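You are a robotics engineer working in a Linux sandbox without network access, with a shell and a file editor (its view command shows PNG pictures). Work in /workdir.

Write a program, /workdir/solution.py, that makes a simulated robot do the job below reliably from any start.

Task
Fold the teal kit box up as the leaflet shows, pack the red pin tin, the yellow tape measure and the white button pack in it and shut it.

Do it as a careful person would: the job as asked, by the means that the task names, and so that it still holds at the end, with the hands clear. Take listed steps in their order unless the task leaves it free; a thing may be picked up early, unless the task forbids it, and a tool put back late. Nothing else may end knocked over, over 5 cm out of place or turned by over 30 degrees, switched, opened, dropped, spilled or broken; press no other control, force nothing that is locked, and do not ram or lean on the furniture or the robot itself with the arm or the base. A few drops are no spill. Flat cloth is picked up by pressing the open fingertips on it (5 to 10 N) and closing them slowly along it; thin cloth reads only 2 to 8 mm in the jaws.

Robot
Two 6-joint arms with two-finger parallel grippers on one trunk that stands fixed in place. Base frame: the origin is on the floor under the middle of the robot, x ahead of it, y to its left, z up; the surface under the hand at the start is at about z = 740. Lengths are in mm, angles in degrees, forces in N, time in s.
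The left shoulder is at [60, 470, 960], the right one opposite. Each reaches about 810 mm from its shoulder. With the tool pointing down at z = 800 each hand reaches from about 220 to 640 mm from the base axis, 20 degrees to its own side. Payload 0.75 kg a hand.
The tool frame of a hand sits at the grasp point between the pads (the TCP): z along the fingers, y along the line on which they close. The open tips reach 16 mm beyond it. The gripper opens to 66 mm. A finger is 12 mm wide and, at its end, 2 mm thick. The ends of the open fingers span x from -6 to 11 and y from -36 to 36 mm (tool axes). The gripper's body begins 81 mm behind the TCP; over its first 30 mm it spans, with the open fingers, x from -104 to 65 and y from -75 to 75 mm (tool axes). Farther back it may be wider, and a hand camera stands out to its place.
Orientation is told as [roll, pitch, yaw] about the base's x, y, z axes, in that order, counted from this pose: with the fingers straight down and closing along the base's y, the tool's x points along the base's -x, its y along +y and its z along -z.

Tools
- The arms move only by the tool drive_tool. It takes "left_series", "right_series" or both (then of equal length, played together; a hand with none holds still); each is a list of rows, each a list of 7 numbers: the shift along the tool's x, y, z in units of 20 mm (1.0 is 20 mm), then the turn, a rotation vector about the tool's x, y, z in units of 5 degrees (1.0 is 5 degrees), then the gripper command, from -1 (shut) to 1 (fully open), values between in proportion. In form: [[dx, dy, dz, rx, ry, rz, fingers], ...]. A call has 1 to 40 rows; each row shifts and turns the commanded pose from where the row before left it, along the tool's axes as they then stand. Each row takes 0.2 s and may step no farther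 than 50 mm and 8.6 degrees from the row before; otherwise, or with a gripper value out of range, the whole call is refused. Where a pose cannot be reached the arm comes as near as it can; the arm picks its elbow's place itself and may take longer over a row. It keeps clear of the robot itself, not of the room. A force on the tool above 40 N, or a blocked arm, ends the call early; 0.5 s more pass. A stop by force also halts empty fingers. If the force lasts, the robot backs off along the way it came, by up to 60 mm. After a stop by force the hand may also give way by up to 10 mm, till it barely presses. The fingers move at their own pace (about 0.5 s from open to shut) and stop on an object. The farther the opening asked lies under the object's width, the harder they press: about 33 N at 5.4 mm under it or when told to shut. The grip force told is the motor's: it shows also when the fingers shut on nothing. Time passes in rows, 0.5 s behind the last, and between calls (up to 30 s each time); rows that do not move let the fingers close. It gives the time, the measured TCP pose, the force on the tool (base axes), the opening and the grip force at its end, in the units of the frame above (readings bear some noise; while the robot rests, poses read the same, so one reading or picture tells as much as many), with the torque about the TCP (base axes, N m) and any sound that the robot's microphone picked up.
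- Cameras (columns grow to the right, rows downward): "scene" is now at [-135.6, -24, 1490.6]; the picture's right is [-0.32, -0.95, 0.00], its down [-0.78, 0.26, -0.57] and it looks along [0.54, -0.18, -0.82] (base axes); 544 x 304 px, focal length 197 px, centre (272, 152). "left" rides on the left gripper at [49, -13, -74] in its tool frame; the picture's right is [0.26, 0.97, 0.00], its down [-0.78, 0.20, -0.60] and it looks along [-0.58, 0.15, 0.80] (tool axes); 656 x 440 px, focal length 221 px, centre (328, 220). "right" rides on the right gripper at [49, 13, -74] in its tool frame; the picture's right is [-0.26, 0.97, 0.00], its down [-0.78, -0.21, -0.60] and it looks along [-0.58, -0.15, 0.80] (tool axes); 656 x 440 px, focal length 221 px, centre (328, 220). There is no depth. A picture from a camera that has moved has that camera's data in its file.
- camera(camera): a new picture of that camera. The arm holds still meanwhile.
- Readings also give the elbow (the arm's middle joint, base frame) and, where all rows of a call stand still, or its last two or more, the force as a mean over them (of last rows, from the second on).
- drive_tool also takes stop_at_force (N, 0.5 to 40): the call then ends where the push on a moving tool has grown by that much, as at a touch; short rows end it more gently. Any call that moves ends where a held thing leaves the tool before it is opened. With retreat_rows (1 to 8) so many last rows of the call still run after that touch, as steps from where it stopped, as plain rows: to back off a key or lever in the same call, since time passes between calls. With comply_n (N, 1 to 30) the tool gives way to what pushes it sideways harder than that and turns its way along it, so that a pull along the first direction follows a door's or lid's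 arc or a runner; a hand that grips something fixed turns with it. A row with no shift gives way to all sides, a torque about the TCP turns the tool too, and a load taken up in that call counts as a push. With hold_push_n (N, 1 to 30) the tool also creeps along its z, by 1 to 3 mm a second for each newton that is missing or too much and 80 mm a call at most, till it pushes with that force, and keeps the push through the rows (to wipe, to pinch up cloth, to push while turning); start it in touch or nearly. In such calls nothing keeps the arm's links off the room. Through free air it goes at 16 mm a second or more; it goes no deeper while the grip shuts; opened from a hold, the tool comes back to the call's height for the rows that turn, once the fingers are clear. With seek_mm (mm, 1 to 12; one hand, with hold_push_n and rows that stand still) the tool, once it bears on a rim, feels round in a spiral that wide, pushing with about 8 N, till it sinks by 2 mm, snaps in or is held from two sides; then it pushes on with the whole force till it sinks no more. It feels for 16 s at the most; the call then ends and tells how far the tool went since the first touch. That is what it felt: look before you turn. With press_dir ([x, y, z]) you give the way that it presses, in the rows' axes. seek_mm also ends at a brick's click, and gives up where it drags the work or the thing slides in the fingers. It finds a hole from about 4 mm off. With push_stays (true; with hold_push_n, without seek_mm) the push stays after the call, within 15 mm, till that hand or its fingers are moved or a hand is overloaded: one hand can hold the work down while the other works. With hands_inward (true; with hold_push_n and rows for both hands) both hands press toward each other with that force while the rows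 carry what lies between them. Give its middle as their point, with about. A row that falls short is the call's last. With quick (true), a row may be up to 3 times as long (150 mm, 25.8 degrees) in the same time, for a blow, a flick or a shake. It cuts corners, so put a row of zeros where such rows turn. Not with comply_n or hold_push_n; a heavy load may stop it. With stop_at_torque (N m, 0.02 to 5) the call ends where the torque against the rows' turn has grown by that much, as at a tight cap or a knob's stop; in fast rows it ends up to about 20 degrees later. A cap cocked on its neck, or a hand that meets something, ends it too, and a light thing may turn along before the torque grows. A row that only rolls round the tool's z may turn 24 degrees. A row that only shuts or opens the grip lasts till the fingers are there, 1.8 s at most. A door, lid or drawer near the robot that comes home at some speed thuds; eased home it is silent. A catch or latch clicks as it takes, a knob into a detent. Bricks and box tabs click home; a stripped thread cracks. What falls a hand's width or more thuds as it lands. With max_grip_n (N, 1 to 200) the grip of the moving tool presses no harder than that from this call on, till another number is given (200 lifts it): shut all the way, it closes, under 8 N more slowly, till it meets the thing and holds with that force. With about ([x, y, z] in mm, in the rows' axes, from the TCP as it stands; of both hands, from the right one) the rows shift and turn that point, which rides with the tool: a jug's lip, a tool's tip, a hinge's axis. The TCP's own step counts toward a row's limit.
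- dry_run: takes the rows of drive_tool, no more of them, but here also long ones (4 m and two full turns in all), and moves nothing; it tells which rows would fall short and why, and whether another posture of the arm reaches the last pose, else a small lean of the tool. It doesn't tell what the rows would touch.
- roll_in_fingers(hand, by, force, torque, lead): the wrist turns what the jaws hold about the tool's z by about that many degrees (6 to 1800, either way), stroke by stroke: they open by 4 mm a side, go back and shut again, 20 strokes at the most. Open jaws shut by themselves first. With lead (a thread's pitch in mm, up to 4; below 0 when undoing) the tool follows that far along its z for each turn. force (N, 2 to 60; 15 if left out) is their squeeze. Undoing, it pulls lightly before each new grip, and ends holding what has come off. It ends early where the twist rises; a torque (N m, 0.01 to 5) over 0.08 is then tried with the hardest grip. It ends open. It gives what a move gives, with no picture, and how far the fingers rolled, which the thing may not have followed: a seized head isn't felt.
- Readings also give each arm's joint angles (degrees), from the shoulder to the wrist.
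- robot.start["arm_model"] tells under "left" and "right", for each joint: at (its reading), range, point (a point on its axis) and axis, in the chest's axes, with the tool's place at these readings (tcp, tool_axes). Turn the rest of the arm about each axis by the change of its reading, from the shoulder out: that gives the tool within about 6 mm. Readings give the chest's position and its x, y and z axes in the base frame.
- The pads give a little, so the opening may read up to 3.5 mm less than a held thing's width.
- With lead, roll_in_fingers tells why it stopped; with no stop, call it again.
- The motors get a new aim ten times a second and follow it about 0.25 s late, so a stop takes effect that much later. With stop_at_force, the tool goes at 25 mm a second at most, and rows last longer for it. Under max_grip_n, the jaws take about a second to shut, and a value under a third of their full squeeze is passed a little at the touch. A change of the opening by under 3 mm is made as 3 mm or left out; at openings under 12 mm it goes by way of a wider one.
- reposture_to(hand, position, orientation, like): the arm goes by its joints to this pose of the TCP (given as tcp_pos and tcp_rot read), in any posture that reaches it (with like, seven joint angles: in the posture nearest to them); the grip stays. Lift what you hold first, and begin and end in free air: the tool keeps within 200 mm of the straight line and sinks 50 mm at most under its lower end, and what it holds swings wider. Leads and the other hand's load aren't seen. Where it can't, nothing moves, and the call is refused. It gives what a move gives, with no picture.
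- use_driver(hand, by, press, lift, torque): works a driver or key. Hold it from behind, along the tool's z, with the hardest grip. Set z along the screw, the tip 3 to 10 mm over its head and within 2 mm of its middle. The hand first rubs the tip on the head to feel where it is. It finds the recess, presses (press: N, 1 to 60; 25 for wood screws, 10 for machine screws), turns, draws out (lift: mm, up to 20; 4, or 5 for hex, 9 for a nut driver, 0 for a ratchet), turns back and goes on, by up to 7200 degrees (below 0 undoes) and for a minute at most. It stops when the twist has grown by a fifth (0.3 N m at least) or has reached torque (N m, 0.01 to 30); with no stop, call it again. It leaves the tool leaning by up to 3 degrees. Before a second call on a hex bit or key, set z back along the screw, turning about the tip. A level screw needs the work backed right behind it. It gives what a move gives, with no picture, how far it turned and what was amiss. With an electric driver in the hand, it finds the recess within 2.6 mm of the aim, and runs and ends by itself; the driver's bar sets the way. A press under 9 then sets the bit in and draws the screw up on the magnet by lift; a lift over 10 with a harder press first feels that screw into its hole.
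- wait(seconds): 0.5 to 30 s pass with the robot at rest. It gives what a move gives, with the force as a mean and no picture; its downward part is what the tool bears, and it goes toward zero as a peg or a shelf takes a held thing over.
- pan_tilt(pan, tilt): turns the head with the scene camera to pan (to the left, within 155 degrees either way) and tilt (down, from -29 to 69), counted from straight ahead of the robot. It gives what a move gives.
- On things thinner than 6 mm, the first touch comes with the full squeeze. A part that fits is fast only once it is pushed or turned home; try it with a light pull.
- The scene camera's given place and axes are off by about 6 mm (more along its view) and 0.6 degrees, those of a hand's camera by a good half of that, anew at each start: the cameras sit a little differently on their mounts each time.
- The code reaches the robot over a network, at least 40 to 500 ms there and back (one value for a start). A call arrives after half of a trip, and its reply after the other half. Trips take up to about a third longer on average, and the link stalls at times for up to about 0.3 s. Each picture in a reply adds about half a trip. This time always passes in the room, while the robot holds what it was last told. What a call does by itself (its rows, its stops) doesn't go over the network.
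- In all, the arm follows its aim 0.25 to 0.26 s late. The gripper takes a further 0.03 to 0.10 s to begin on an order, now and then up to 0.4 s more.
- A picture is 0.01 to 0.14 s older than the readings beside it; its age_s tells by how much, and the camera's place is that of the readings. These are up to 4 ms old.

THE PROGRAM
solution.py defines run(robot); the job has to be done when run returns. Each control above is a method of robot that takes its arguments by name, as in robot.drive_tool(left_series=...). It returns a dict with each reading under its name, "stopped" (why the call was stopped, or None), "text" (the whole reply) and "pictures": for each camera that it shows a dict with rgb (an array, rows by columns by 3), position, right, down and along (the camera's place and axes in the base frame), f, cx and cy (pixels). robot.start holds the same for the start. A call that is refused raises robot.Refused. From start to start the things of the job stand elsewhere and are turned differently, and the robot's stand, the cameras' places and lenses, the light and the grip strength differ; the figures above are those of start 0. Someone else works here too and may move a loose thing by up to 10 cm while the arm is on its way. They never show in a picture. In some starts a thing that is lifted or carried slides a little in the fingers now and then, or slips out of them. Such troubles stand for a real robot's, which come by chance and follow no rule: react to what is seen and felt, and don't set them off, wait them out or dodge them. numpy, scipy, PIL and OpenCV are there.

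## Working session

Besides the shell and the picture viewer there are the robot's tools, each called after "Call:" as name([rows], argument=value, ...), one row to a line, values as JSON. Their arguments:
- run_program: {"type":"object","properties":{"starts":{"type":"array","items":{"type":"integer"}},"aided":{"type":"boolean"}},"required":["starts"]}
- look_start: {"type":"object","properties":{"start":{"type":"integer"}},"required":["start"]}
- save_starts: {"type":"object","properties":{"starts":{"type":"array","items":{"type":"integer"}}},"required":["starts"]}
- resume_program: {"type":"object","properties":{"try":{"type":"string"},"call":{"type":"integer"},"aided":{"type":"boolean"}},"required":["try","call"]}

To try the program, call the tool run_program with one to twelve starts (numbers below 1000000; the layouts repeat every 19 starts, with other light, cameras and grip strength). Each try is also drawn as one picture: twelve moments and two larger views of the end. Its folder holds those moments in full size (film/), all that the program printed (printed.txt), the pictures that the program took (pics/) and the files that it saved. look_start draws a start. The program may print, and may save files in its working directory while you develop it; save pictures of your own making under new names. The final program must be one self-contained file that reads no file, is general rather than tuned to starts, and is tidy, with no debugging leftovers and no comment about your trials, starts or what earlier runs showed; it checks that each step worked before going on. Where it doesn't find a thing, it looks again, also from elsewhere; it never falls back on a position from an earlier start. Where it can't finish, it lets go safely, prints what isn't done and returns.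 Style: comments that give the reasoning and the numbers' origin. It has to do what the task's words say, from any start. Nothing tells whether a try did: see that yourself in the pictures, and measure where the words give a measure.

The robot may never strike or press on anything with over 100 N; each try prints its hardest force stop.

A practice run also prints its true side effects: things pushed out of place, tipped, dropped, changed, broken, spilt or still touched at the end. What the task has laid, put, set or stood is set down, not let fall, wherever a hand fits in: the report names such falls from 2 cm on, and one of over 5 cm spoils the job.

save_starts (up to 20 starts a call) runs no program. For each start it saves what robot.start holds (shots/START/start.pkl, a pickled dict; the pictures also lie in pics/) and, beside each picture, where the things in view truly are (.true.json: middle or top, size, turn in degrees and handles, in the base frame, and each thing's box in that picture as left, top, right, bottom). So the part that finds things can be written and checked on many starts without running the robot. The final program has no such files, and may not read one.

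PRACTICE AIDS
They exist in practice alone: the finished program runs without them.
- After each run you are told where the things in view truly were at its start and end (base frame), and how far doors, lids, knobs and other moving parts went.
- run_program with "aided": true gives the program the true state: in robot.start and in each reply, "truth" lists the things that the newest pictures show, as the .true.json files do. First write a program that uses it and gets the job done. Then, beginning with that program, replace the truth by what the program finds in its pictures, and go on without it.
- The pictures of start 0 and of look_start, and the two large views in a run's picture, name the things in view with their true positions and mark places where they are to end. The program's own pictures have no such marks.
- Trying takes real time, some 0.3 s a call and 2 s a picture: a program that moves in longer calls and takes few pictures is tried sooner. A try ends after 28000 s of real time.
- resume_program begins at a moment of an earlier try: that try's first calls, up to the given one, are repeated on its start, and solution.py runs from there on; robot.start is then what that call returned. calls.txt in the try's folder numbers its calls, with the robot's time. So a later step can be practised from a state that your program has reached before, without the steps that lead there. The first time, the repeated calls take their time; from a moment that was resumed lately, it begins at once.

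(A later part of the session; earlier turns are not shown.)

```bash
cd /workdir/dev; cat spy.py truth.py r.py x33.py build.sh lg; cat /tmp/st.py
```

```text
# ------------------------------- development only -------------------------------
import pickle, glob, time, sys, types, traceback
np.set_printoptions(suppress=True, precision=1, linewidth=200)
LOG = open('log.txt', 'w')
def log(*a): print(*a, file=LOG, flush=True)
SHORT = {'left side': 'near', 'right side': 'far', 'left front ear': 'near front ear', 'right front ear': 'far front ear', 'left back ear': 'near back ear',
         'right back ear': 'far back ear', 'front wall': 'front', 'wall top': 'top', 'inner wall': 'inner', 'back wall': 'back', 'lid': 'lid', 'left lid wing': 'near wing', 'right lid wing': 'far wing'}
ABBR = {'far': 'F', 'near': 'N', 'front': 'fr', 'top': 'to', 'inner': 'in', 'back': 'ba', 'lid': 'li', 'tuck': 'tu', 'far wing': 'Fw', 'near wing': 'Nw', 'far front ear': 'Ff', 'near front ear': 'Nf', 'far back ear': 'Fb', 'near back ear': 'Nb'}
class Spy:
    def __init__(s, robot, n=0):
        s.robot = robot; s.start = robot.start; s.Refused = robot.Refused; s.n = n; s.truth = robot.start.get('truth'); s.last = robot.start; s.bad = 0; s.known = {}; s.things = {}; s.shown = {}; s.note()
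    def __getattr__(s, name):
        def call(**kw):
            r = getattr(s.robot, name)(**kw); s.n += 1; s.truth = r.get('truth', s.truth); s.note()
            if 'left_tcp_pos' in r: s.last = r
            extra = [l for l in r['text'].split('\n') if not l.startswith(('t:', 'left_', 'right_', 'chest', 'left joints', 'right joints', 'head', 'taken', 'stops so far'))]
            if extra: log('   !', s.n, str(extra)[:220])
            return r
        return call
    def note(s):
        for t in s.truth or []:
            s.things[t['name']] = t
            if t['name'] == 'teal kit box': s.known.update(x=t['centre'][0], y=t['centre'][1], yaw=t['yaw'], z=t['centre'][2], tilt=t['tilt'])
            elif 'now' in t and t['name'].startswith('teal'): s.known[SHORT.get(t['name'][13:], 'tuck')] = t['now']
    def state(s): return {k: v for k, v in s.known.items() if k not in ('z', 'tilt')}
    def brief(s, full=False):
        out = [f'{ABBR.get(k, k)}={v:g}' for k, v in s.known.items() if (abs(v) > .5 and (k != 'z' or v > 742) if full else abs(v - s.shown.get(k, 0)) >= 1)]
        s.shown.update({k: v for k, v in s.known.items() if full or abs(v - s.shown.get(k, 0)) >= 1}); return ' '.join(out)
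JOB = None
def who():
    skip = ('play', 'spy_play', 'move', 'fly', 'follow', 'who', '<listcomp>', '<dictcomp>', 'spy_look', 'look')
    return next(f'{f.name}' for f in traceback.extract_stack()[::-1] if f.name not in skip)
_play = Body.play
def spy_play(self, paths, free=False, **options):
    done = _play(self, paths, free, **options); box = JOB.box if JOB else None; parts = []
    for h in paths:
        a = self.arms[h]; R = box.R if box else np.eye(3)
        parts.append(f"{h[0]} {np.round(box.local(a.pose.p) if box else a.pose.p).astype(int)} e{(a.pose.p - a.goal.p + a.ahead) @ R} F{np.round(a.force @ R).astype(int)} o{a.opening:.0f} g{self.reply[h + '_gripper_force']:.0f}")
    log(' ', self.robot.n, who(), *parts, '|', self.robot.brief()); return done
Body.play = spy_play
PICS = []
_look = Body.look
def spy_look(self, name):
    view = _look(self, name)
    PICS.append(dict(n=self.robot.n, name=name, q=view.q, opening=view.opening, truth=dict(self.robot.known), things=dict(self.robot.things), who=[f.name for f in traceback.extract_stack()[-5:-1]], prior=JOB.box.state if JOB and JOB.box else None,
                     cal={h: a.cal.values for h, a in self.arms.items()}, arms={h: (a.q, a.opening) for h, a in self.arms.items()}, scene_error=self.scene_error, frame=getattr(JOB, 'frame', None)))
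    pickle.dump(PICS, open('pics.pkl', 'wb')); return view
Body.look = spy_look
def timed(cls, name, show=lambda *a: ''):
    f = getattr(cls, name)
    def g(self, *a, **k):
        t = time.process_time(); log(f'>{name}', *[x for x in a if isinstance(x, (str, int, float, np.ndarray))]); r = f(self, *a, **k)
        if show(r) != '': log(f'<{name}', show(r), f'cpu {time.process_time() - t:.1f}')
        return r
    setattr(cls, name, g)
timed(Placer, 'best_placing', lambda r: str(r)); timed(Folder, 'stroke'); timed(Tray, 'push_ear'); timed(Tray, 'roll_front'); timed(Lid, 'raise_back'); timed(Lid, 'push_shut'); timed(Packer, 'pack')
_choose = Placer.choose
def spy_choose(self, step):
    r = _choose(self, step); log('  margin', step.__qualname__.split('.')[0], round(r[0], 1)); return r
Placer.choose = spy_choose
def _mod():
    m = types.ModuleType('solmod'); sys.modules['solmod'] = m
    for k, v in list(globals().items()):
        if isinstance(v, type) and v.__module__ in (__name__, 'solmod', 'builtins') and k[0].isupper(): v.__module__ = 'solmod'; setattr(m, k, v)
def save(job, name):
    _mod(); body = job.body; r, rep = body.robot, body.reply; body.robot = None; body.reply = {k: v for k, v in rep.items() if k != 'pictures'}
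    pickle.dump((r.n, r.known, r.things, job), open(f'ck_{name}.pkl', 'wb')); body.robot = r; body.reply = rep; log('CHECKPOINT', name, 'call', r.n, 't', rep['t'], r.brief(True))
def job_from(robot, run, name):
    global JOB
    _mod(); n, known, things, JOB = pickle.load(open(glob.glob(f'/workdir/runs/{run}*/ck_{name}.pkl')[0], 'rb'))
    JOB.body.robot = Spy(robot, n); JOB.body.robot.known = {**known, **JOB.body.robot.known}; JOB.body.robot.things = {**things, **JOB.body.robot.things}; return JOB
def to_seen(job, p, yaw):
    """true frame -> the frame of the calibration"""
    true, seen = job.frame; d = seen[2] - true[2]
    return (rot(Z, d) @ (vec(p[0], p[1], 0) - true * [1, 1, 0]) + seen * [1, 1, 0])[:2], yaw + d
def true_observe(self, *hands):
    r = self.body.robot
    for h in hands: self.body.look(h)
    if len(hands) != 1: self.body.look('scene')
    st = r.state(); p, yaw = to_seen(self, (st['x'], st['y']), st['yaw'])
    self.box = self.box.but(st).placed((*p, yaw)); log('   ->', r.n, r.brief(True))
    if 'box leaflet' in r.things:
        t = r.things['box leaflet']; p, yaw = to_seen(self, vec(*t['centre']) - rot(Z, t['yaw'] + 90) @ X * 96, t['yaw'] + 90); self.leaflet = Leaflet(p, yaw)
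    elif self.leaflet is None: self.leaflet = Leaflet((max(self.box['x'] + 151, 474), 140), 0)
    if 'notions board' not in r.things and self.board is None: self.board = Board((450, -240), 0)
    if 'notions board' in r.things:
        t = r.things['notions board']; self.board = Board(*to_seen(self, t['centre'], t['yaw']))
Room.observe = true_observe
def true_things(self):
    self.body.look('right'); self.things = {}
    for name in SIZES:
        if name not in self.body.robot.things: self.body.look('scene')
        t = self.body.robot.things[name]; p, yaw = to_seen(self, t['centre'], t['yaw']); self.things[name] = Thing(name, (*p, t['foot_top_z'][0]), yaw)
        log('   thing', name, t['centre'], t['yaw'], t['tilt'])
Room.find_things = true_things
def begin(robot):
    global JOB
    JOB = job = Job(Body(Spy(robot))); misses = job.survey(); st = job.body.robot.state()
    job.frame = (vec(st['x'], st['y'], st['yaw']), job.box.placing)
    log('SURVEY', *job.frame, [(len(r), np.median(abs(r)).round(2).item()) for r in misses]); [log(a.cal.values) for a in job.arms.values()]
    job.observe(); return job
def stages(job, first='fold_sides', last=None):
    names = ['fold_sides', 'fold_ears', 'lock_front', 'fold_flaps', 'stand_back', 'pack_all', 'shut']
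    try:
        for name in names[names.index(first):names.index(last) + 1 if last else None]:
            getattr(job, name)(); save(job, name)
        print('done')
    except Exception as e:
        log(traceback.format_exc()); print('failed in', name, repr(e))
    print(job.body.robot.brief(True))
VARIANT = {}
def run(robot):
    k = int(abs(robot.start['left_tcp_pos'][0] * 10 + robot.start['right_tcp_pos'][1] * 10))
    VARIANT.update(radii=((36, 42), (28, 36), (28, 28))[k % 3], tuck=((88, 84, 165), (68, 62, 138))[k // 3 % 2]); log(VARIANT)
    job = begin(robot); save(job, 'survey'); stages(job)
def tips(job, hand, out):
    a = job.arms[hand].pose; o, i = job.box.local(a.finger(out)), job.box.local(a.finger(-out))
    log('      inner', i, 'outer', o, 'lean', round(float(np.degrees(np.arcsin((o[2] - i[2]) / max(a.opening, 1)))), 1))
def test_stroke(self, name, hand, along, G, P, outer, drag, rate):
    body, stroke = self.body, Stroke(self.box, name, along); log('TEST', name, hand, along, G, P, outer, drag, rate)
    lean = stroke.lean
    def loaded(pose, extra, drag):
        half = pose.finger(stroke.outward) - pose.p
        return pose.but(push=pose.push - extra * Z - drag * stroke.outward, twist=pose.twist + np.cross(half, -extra * Z))
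    body.fly(hand, stroke.start.free(12), within=1.2)
    l0 = -3 - 0.15 * outer
    body.move(hand, stroke.start, loaded(stroke.pose(l0, stroke.opening, P - outer / 2), outer, 0), step=3); tips(self, hand, stroke.outward)
    body.play({hand: [loaded(stroke.holding(l0, stroke.set, P - outer / 2), outer, drag).but(opening=30)] * 6}, max_grip_n=G); tips(self, hand, stroke.outward)
    path = [loaded(stroke.holding(a, stroke.carried(a), P - a / 8), 0, drag * (1 - a / 50)) for a in np.linspace(0, lean, int(lean / rate) + 1)]
    body.play({hand: [pose.but(opening=30) for pose in path]}, max_grip_n=G); tips(self, hand, stroke.outward)
    reached = stroke.carried(lean)
    wide = np.minimum(stroke.opening_for(lean, reached) + vec(6, 14), FULL_OPENING)
    body.move(hand, stroke.pose(lean - 22, wide[0], 6), stroke.pose(lean - 32, wide[1], 0), stroke.pose(8, stroke.opening, 0).free(8), step=10)
    body.fly(hand, stroke.hover); self.observe(hand); log('RESULT', name, G, P, outer, drag, rate, '->', self.box[name])
def prying_poses(box, spin, force):
    R, poses = aim(box['yaw'] + 90, 80, spin), []
    across = R[:, 1] * np.sign(R[:, 1] @ box.R[:, 1])
    for angle in (0, 1.5, 4, 7, 11, 15, 20, 26, 32, 38, 44, 50):
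        bent = box.but(front=box['front'] + angle)
        along, up = bent.frame('front')[1][:, 1], bent.inward('front')
        poses.append(Pose(bent.at(0, INNER_END, 0.3, 'inner') + 20 * across, R, 40, along * np.interp(angle, [15, 50], [force, 4]) + up * np.interp(angle, [0, 4], [-4, 2])))
    return poses
def pry_step(box):
    for spin in (-90, 90):
        poses = prying_poses(box, spin, 8); hold = holding(box, 'left', 30, 48, vec(0, -3, -21))
        yield Way((spin, hold), {'left': [hold.free(70), hold], 'right': [poses[0].free(70), poses[0], poses[-1]]}, AMPLE)
def test_pry(self, force):
    spin, hold = self.get_ready(pry_step); body, box = self.body, self.box; V = box.R[:, 1]; log('PRY', spin, force)
    poses = prying_poses(box, spin, force); off = poses[0].free().shifted(-5 * V)
    self.press('left', hold.placed(box.placing))
    body.fly('right', off.free(10), within=1.5)
    body.move('right', off, off.but(push=-4 * Z), step=3); tips(self, 'right', -V)
    body.move('right', poses[0].but(push=3 * V - 4 * Z), poses[0], step=3); tips(self, 'right', -V)
    body.move('right', *poses[1:6], step=8); tips(self, 'right', -V)
    body.move('right', *poses[6:], step=12); tips(self, 'right', -V)
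    body.move('right', poses[-1].free(), poses[-1].free(15).shifted(-15 * V), step=8)
    body.fly('right', poses[-1].free(40).shifted(-50 * V)); self.let_go('left'); self.observe(*HANDS)
    log('RESULT pry', force, '->', self.box['front'], self.box['top'], self.box['inner'])
VARIANT = {}
def run(robot):
    job = begin(robot); save(job, 'survey')
    V = [(16, 22, 6, 3, 5), (10, 20, 7, 0, 5), (16, 22, 0, 3, 5), (22, 24, 6, 6, 8)]
    for name, order in (('far', (0, 3, 3)), ('tuck', (1, 2, 0)), ('far wing', (2, 1, 0))):
        for k in order:
            try:
                if job.choose(strokes_on(name))[0] < -3 and name != 'far': log('SKIP', name); break
                test_stroke(job, name, *job.get_ready(strokes_on(name), [pry_step]), *V[k])
            except Failed as e: log('FAILED', e); break
            if job.box[name] > 2: break
    for force in (8, 11, 14):
        test_pry(job, force)
        if front_angle(job.box) > 6: break
    print(job.body.robot.brief(True))
#!/bin/bash
cd /workdir/dev; cat src/*.py "$@" > ../solution.py; python3 -m py_compile ../solution.py
#!/bin/bash
d=$(ls -d /workdir/runs/${1:-}* | tail -1); echo $d; sed 's/  */ /g; s/\[ /[/g; s/ \]/]/g' $d/log.txt | cut -c1-${2:-260}; tail -c 1500 $d/printed.txt
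import numpy as np
from scipy.optimize import brentq
r=np.radians
def M(a,rest): return min(50+7*(a-rest),115+2*a)
def d(a): return np.array([-np.cos(r(a)),np.sin(r(a))])   # along the flap, (v,z)
def n(a): return np.array([np.sin(r(a)),np.cos(r(a))])    # folding direction
def mom(arm,F): return arm[1]*F[0]-arm[0]*F[1]
def state(f,b,s,rest,ears,ratio=None):
    def solve(t):
        i=b-t; P1=51*d(f); P2=P1+6.7*d(f+t); P=P2+s*d(f+b)-1.45*n(f+b)
        if ratio is None:
            A=np.array([[P[1],-P[0]],[(P-P2)[1],-(P-P2)[0]]]); F=np.linalg.solve(A,[M(f,rest[0]),M(i,rest[2])])
        else:
            u=n(f+b)+ratio*d(f+b); F=u*M(i,rest[2])/mom(P-P2,u)
        return mom(P-P1,F)-ears-M(t,rest[1]),F,P
    t=brentq(lambda t:solve(t)[0],0,b); _,F,P=solve(t)
    L=(M(f,rest[0])-mom(P,F))/28
    print(f'front {f} beta {b} s {s}: top {t:.0f} inner {b-t:.0f} F {F.round(1)} N {F@n(f+b):.1f} T/N {F@d(f+b)/(F@n(f+b)):.2f} L {L:.1f} net {(F+[max(L,0),0]).round(1)} tip {(P+[-76.6,1.45]).round(0)}')
print('curl')
for f,b in ((45,20),(60,24),(70,30),(78,45),(80,65),(80,85)): state(f,b,38,(15,3,2),0)
print('roll')
for f,b in ((65,42),(80,52),(80,70),(80,85),(80,100),(83,115)): state(f,b,16,(40,22,14),np.interp(b,[60,100],[0,35]))
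for f,b,s in ((83,115,16),(86,130,18),(88,145,20),(90,160,23),(90,170,25),(90,180,27)):
    for k in (0.3,0.7): state(f,b,s,(40,22,14),35,k)
```

```bash
cd /workdir/dev; cat src/h_lid.py src/i_pack.py; cat stub.py all.sh; ls /workdir/runs | tail -20
```

```text
# ---------------------------------------------------------------------------------------------
# The back wall and the lid.
# ---------------------------------------------------------------------------------------------
LIFTED = 68.0


def made_up(box):
    """The box as it will be once its front is locked and the lid's flaps are folded."""
    return box.but({name: max(box[name], 88) for name in ('far', 'near', 'front', 'top', 'inner', 'far wing', 'near wing')},
                   tuck=max(box['tuck'], 70))


def lifting_pose(box, back, opening, share):
    """The left hand on the tuck flap, by which it lifts the lid; it turns by a share of the lid's angle only."""
    bent, axis = box.but(back=back), box.R @ PANELS['back'].axis
    R = rot(axis, box['tuck'] + box['lid'] + box['back'] - 90 + share * (back - box['back'])) @ aim(box['yaw'], 90)
    return Pose(bent.at(0, TUCK_END - 16, CARD / 2, 'tuck'), R, opening, 1.5 * bent.inward('back') * (back > box['back']))


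def lid_pose(box, back, lid, radius, force):
    """The shut left hand pushing on the lid from behind, so many mm from its crease."""
    bent = box.but(back=back, lid=lid)
    R = aim(box['yaw'] - 90, np.interp(back + lid, [40, 90, 160], [18, 32, 55]))
    return touching(bent.at(0, LID_CREASE + radius, 0, 'lid'), R, force * bent.inward('lid'), bent.inward('lid'))


def behind_lid(box, radius):
    start = lid_pose(box, box['back'], box['lid'], radius, 0)
    return [start.shifted(60 * box.R[:, 1]), start.shifted(12 * box.R[:, 1])]


def tuck_pose(box, lid, tuck):
    """The shut right hand pushing on the tuck flap from the front."""
    bent, radius = box.but(back=90, lid=lid, tuck=tuck), 29
    force = crease_moment('tuck', box['tuck'], tuck) / radius
    return touching(bent.at(0, TUCK_CREASE + radius, 0, 'tuck'), aim(box['yaw'] + 90, 36),
                    force * bent.inward('tuck'), bent.inward('tuck'))


def on_ridge(box, push):
    """The right hand lying on the top of the front wall, which a fingertip would slip off."""
    R = aim(box['yaw'] + 90, 33)
    return Pose(box.at(0, -72, WALL + CARD + 0.5) + 14 * R[:, 2] + 10.4 * R[:, 0] * np.sign(R[2, 0]), R, 0, box.R @ vec(0, *push))


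def back_step(box):
    box = made_up(box)
    rest, upright = box.but(back=max(box['back'], set_after(LIFTED))), box.but(back=92)
    for share in (0.7, 0.45):
        lifting = [lifting_pose(box, box['back'], 30, share).free(70)] + [lifting_pose(box, a, 0, share) for a in (0, LIFTED)]
        pushing = [*behind_lid(rest, 122), lid_pose(box, 92, 0, 122, 2)]
        for v, elevation, spin in ((-5, 76, -90), (-5, 76, 90), (8, 64, -90), (8, 64, 90), (-5, 70, 0)):
            hold = holding(box, 'right', v, elevation, -12 * Z, spin)
            yield Way((share, hold), {'left': lifting * (box['back'] < 22) + pushing, 'right': [hold.free(80), hold]},
                      clearance([hold], raised(upright)) + 4)


def shut_step(box):
    box = made_up(box).but(back=max(box['back'], 45))
    left = [*behind_lid(box, 110), lid_pose(box, 90, 0, 110, 2), lid_pose(box, 90, 90, 75, 18)]
    right = [on_ridge(box, (0, 0)).free(50), on_ridge(box, (3, -14)), tuck_pose(box, 66, 55), tuck_pose(box, 75, 100)]
    yield Way((), {'left': left, 'right': right}, AMPLE)


class Lid(Tray):
    def lift_lid(self, share):
        body, box = self.body, self.box
        body.fly('left', lifting_pose(box, box['back'], 30, share).free(32), within=2)
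        body.fly('left', lifting_pose(box, box['back'], 30, share), step=10)
        body.play({'left': [lifting_pose(box, box['back'], 0, share)] * 7}, max_grip_n=18)
        body.follow('left', [lifting_pose(box, a, 0, share) for a in np.linspace(box['back'], LIFTED, 9)[1:]], every=2, step=12)
        down = [lifting_pose(box, a, 0, share).free() for a in np.linspace(LIFTED, set_after(LIFTED), 4)]
        loose = down[-1].but(opening=34)
        body.move('left', *down, loose, loose, loose.shifted(-45 * loose.R[:, 2]), step=12)
        self.box = box.but(back=set_after(LIFTED))

    def raise_back(self, share, hold):
        body = self.body
        self.press('right', hold.placed(self.box.placing))
        if self.box['back'] < 22:
            self.lift_lid(share)
            self.go('left', behind_lid(self.box, 122)[0])
            self.observe('left')
        box = self.box
        if box['back'] >= 22:
            angles = np.linspace(box['back'], 92, 9)
            body.fly('left', behind_lid(box, 122)[1], within=3)
            body.follow('left', [lid_pose(box, a, box['lid'], 122, a / 50) for a in angles], every=3, step=12)
            self.box = box.but(back=set_after(92))
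            body.move('left', *[lid_pose(box, a, box['lid'], 122, 0) for a in np.linspace(92, 40, 5)],
                      behind_lid(self.box, 122)[0], step=16)
        self.let_go('right', 80)
        self.observe(*HANDS)

    def fold_back(self, later):
        for _ in range(4):
            if self.box['back'] > 38:
                return
            self.raise_back(*self.get_ready(back_step, later))
        if self.box['back'] < 30:
            raise Failed('the back wall does not stay up')

    def push_shut(self):
        body, box, V = self.body, self.box, self.box.R[:, 1]
        self.press('right', on_ridge(box, (3, -14)))
        body.fly('left', behind_lid(box, 110)[1], within=3)
        body.heard = ''
        # The back wall has to stand before the wings come down, which is from 43 degrees of the lid on.
        body.follow('left', [lid_pose(box, a, box['lid'], 110, a / 45) for a in np.linspace(box['back'], 90, 6)], every=3, step=12)
        body.follow('left', [lid_pose(box, 90, a, np.interp(a, [0, 66], [110, 75]), 3) for a in (12, 24, 35, 44, 52, 58)
                             if a > box['lid'] or a == 58], step=8)
        clear = tuck_pose(box, 66, box['tuck']).free().shifted(-22 * V)
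        self.let_go('right', 8)
        body.fly('right', self.arms['right'].goal.shifted(-45 * V), clear, step=12, within=2)
        body.follow('left', [lid_pose(box, 90, a, 75, 3.5) for a in (63, 66, 66)])
        body.look('right')
        # The left hand leans forward against the push on the tuck flap.
        last = tuck_pose(box, 66, 105)
        braced = lid_pose(box, 90, 66, 75, 5)
        body.follow('left', [braced.but(push=braced.push - 0.3 * last.push)], limit=(14, 10))
        body.follow('right', [tuck_pose(box, 66, a) for a in np.linspace(min(box['tuck'], 95), 105, 4)])
        for lid in (70, 73, 76):
            down = lid_pose(box, 90, lid, 75, 6)
            body.play({hand: body.path(hand, [pose.shifted(self.arms[hand].ahead)], 3) for hand, pose in
                       (('left', down.but(push=down.push - 0.3 * last.push)), ('right', tuck_pose(box, lid, 104)))})
        body.follow('left', [lid_pose(box, 90, 78, 75, 6)])
        body.move('right', self.arms['right'].pose.free(3).shifted(-12 * V), clear.shifted(-25 * V), step=8)
        body.look('right')
        for lid, force in ((84, 7), (90, 8), (90, 14), (90, 20)):
            body.follow('left', [lid_pose(box, 90, lid, 75, force)], limit=(10, 3))
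        self.let_go('left', 40)
        body.fly('left', self.arms['left'].goal.free(90).shifted(40 * V))
        self.box = box.but(back=90, lid=90, tuck=90)
        self.observe(*HANDS)

    def shut(self):
        for _ in range(2):
            self.get_ready(shut_step)
            self.push_shut()
            if self.box['back'] + self.box['lid'] > 170 and self.box['lid'] > 84:
                return
        raise Failed('the lid does not stay shut')


# ---------------------------------------------------------------------------------------------
# Packing.
# ---------------------------------------------------------------------------------------------
# Length, width and height (mm).
SIZES = {'red pin tin': (66, 44, 20), 'white button pack': (70, 46, 21), 'yellow tape measure': (50, 50, 19)}
# Where each may lie in the box, as (u, v, direction of its length). These leave room for the fingers
# beside it, and for the wings and the tuck flap along the walls.
SLOTS = {'red pin tin': ((-39, 25, 0), (-31, 26, 90)), 'white button pack': ((39, 25, 0), (31, 25, 90)),
         'yellow tape measure': ((0, -33, 90),)}


class Thing:
    """A thing to be packed: the middle of its underside, and the direction of its length."""

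    def __init__(self, name, foot, yaw):
        self.name, self.foot, self.yaw = name, np.array(foot, float), yaw
        self.length, self.width, self.height = SIZES[name]

    def grip(self, heading, tilt, opening, lean=0.0):
        """The hand across its width, tilted along its length and leaning sideways, the tips 4 mm over its foot."""
        R = rot(rot(Z, heading) @ X, lean) @ aim(heading, 90 - tilt)
        return Pose(self.foot + (10 + abs(lean) / 4) * Z + 6 * R[:, 2], R, opening)


class Packer(Lid):
    def best_pick(self, thing, tilt):
        """The margin and the pose with which the right hand takes a thing at a tilt."""
        turns = (0, 180) if thing.length > thing.width else (0, 45, 90, 135, 180, 225, 270, 315)
        picks = [(lean, thing.grip(thing.yaw + turn, tilt, FULL_OPENING, lean)) for lean in (0, 7, -7, 14, -14) for turn in turns]
        rated = [(min(AMPLE, *(self.margin('right', pose, False) for pose in (pick, pick.free(80)))) - abs(lean) / 2
                  - abs(self.arms['right'].joints(pick)[5]) / 100 + 1, pick) for lean, pick in picks]
        return max(rated, key=lambda pair: pair[0])

    def pack_step(self, name):
        def step(box):
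            box = made_up(box).but(back=max(box['back'], 46))
            points, thing = raised(box), self.things[name]
            for tilt in (0, 12, -12, 25, -25):
                reach, pick = self.best_pick(thing, tilt)
                for u, v, yaw in SLOTS[name]:
                    for turn in (0, 180):
                        put = Thing(name, box.at(u, v, CARD), yaw).grip(yaw + turn, tilt, thing.width + 7)
                        yield Way((pick, put), {'right': [put.free(85), put]}, min(reach, clearance([put], points) + 8))
        return step

    def pack(self, name, later):
        body, arm, step = self.body, self.arms['right'], self.pack_step(name)
        if self.choose(step)[0] < -10:
            raise Failed(f'the right hand cannot bring the {name} into the box')
        pick, put = self.choose(step)[1].settings
        self.go('right', pick.free(90))
        self.find_things()
        pick, put = self.choose(step)[1].settings
        thing, put = self.things[name], put.placed(self.box.placing)
        body.fly('right', pick.free(30), within=1.5)
        body.fly('right', pick, step=8, within=2.5)
        body.play({'right': [pick.but(opening=0)] * 8}, max_grip_n=12)
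        body.fly('right', pick.but(opening=0).free(85), step=14)
        self.go('right', put.but(opening=0).free(85))
        body.look('right')
        body.fly('right', put.but(opening=0).free(55), within=1.5)
        body.fly('right', put.but(opening=0).free(8), step=8, within=1.5)
        body.move('right', put.but(opening=0, push=-2 * Z), step=3)
        body.play({'right': [put] * 4})
        body.fly('right', put.free(20), put.free(95), step=10)
        self.observe('right')
# kinematic dry run of the whole job: python3 stub.py STARTS...
import os, sys, pickle, json, glob, time
os.makedirs('/tmp/off', exist_ok=True); os.chdir('/tmp/off')
exec(open('/workdir/solution.py').read())
TP = np.load('/workdir/dev/trueposes.npy')
class Kin:
    Refused = Exception
    def __init__(s, n):
        s.start = pickle.load(open(f'/workdir/shots/{n}/start.pkl', 'rb')); s.pose = {h: read_pose(s.start, h) for h in HANDS}; s.open = {h: 66 for h in HANDS}; s.t = 0; s.pics = 0
        s.start['truth'] = [t for f in glob.glob(f'/workdir/shots/{n}/pics/*.true.json') for t in json.load(open(f))['things']]
    def reply(s):
        r = dict(stopped=None, text='t: 0', t=s.t)
        for h, (p, R) in s.pose.items():
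            r.update({h + '_tcp_pos': p, h + '_tcp_rot': Rotation.from_matrix(R @ FINGERS_DOWN).as_euler('xyz', degrees=True), h + '_opening': s.open[h], h + '_contact_force': np.zeros(3), h + '_gripper_force': 0})
        return r
    def drive_tool(s, **kw):
        for h in HANDS:
            for row in kw.get(h + '_series', []):
                p, R = s.pose[h]; s.pose[h] = (p + R @ np.array(row[:3]) * 20, R @ turn_by(np.array(row[3:6]) * 5)); s.open[h] = (row[6] + 1) * 33
                assert length(np.array(row[:3])) <= 2.5 and length(np.array(row[3:6])) <= 1.72
        s.t += 0.2 * len(kw.get('left_series', kw.get('right_series'))) + 0.7
        return s.reply()
    def camera(s, camera): s.pics += 1; return {**s.reply(), 'pictures': s.start['pictures']}
def give(self, q, pose): return _give(self, q, pose) * (np.ndim(q) > 1)
_give = Arm.give; Arm.give = give
def observe(self, *hands):
    self.body.looked = True; self.body.robot.robot.pics += len(hands)
    if self.box['top'] == 45: self.box = self.box.but(front=90, top=90, inner=90, far=89, near=89)
    for w in ('far wing', 'near wing', 'tuck'):
        if self.box[w] == 85: self.box = self.box.but({w: 91})
    if self.box['tuck'] > 70 and VARIANT['tuck'][0] < 70: self.box = self.box.but(tuck=72)
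Room.observe = observe
_slide = Placer.slide
def slide(self, placing): self.slides.append((who(), np.round(placing).astype(int).tolist())); _slide(self, placing)
Placer.slide = slide
for n in map(int, sys.argv[1:]):
    LOG = open(f'log{n}.txt', 'w'); t0 = time.time()
    VARIANT.update(radii=(36, 42), tuck=((88, 84, 165), (68, 62, 138))[n % 2])
    robot = Kin(n); JOB = job = Job(Body(Spy(robot))); job.slides = []
    for a in job.arms.values(): a.lag[:] = 0; a.learn = lambda b: None
    job.box = Box(dict(zip(('x', 'y', 'yaw'), TP[n][:3]))); job.frame = (job.box.placing,) * 2
    T = job.body.robot.things
    T.setdefault('box leaflet', dict(centre=(632, 147, 0) if n == 16 else (max(TP[n][0] + 247, 570), 140, 0), yaw=-90))
    if 'notions board' not in T: T['notions board'] = dict(centre=(vec(*T['red pin tin']['centre']) + T['white button pack']['centre']) / 2, yaw=T['red pin tin']['yaw'] - 3)
    t = T['box leaflet']; job.leaflet = Leaflet(vec(*t['centre']) - rot(Z, t['yaw'] + 90) @ X * 96, t['yaw'] + 90)
    t = T.get('notions board'); job.board = Board(t['centre'], t['yaw'])
    for k in SIZES:
        if k not in T: T[k] = dict(centre=2 * vec(*t['centre']) - next(T[o]['centre'] for o in SIZES if o in T and o[0] != 'y') if k[0] != 'y' else t['centre'], yaw=t['yaw'], tilt=0, foot_top_z=[749, 769])
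    for h in HANDS[::-1]: job.body.fly(h, job.PARK[h])
    save = lambda *a: None
    try: stages(job)
    except Exception as e: print('ERR', repr(e))
    print(n, 'foot', round(job.leaflet.foot[0]), 'calls', job.body.robot.n, 't', round(robot.t), 'pics', robot.pics, 'cpu', round(time.time() - t0), np.round(TP[n][:3]), [s[1] for s in job.slides])
cd /workdir/dev; (python3 stub.py 0 1 2 3 4 5 6 7 8 16 > /tmp/a.txt 2>&1 &  python3 stub.py 9 10 11 12 13 14 15 17 18 > /tmp/b.txt 2>&1; wait); cat /tmp/a.txt /tmp/b.txt | grep -v '^x=\|^done' | cut -c1-250 | sed 's/, /,/g'
031_start0
031_start1
031_start2
031_start3
031_start4
031_start5
032_start0
032_start13
032_start16
032_start18
032_start2
032_start5
032_start7
032_start9
033_start13
033_start16
033_start18
033_start7
033_start9
034_start18
```

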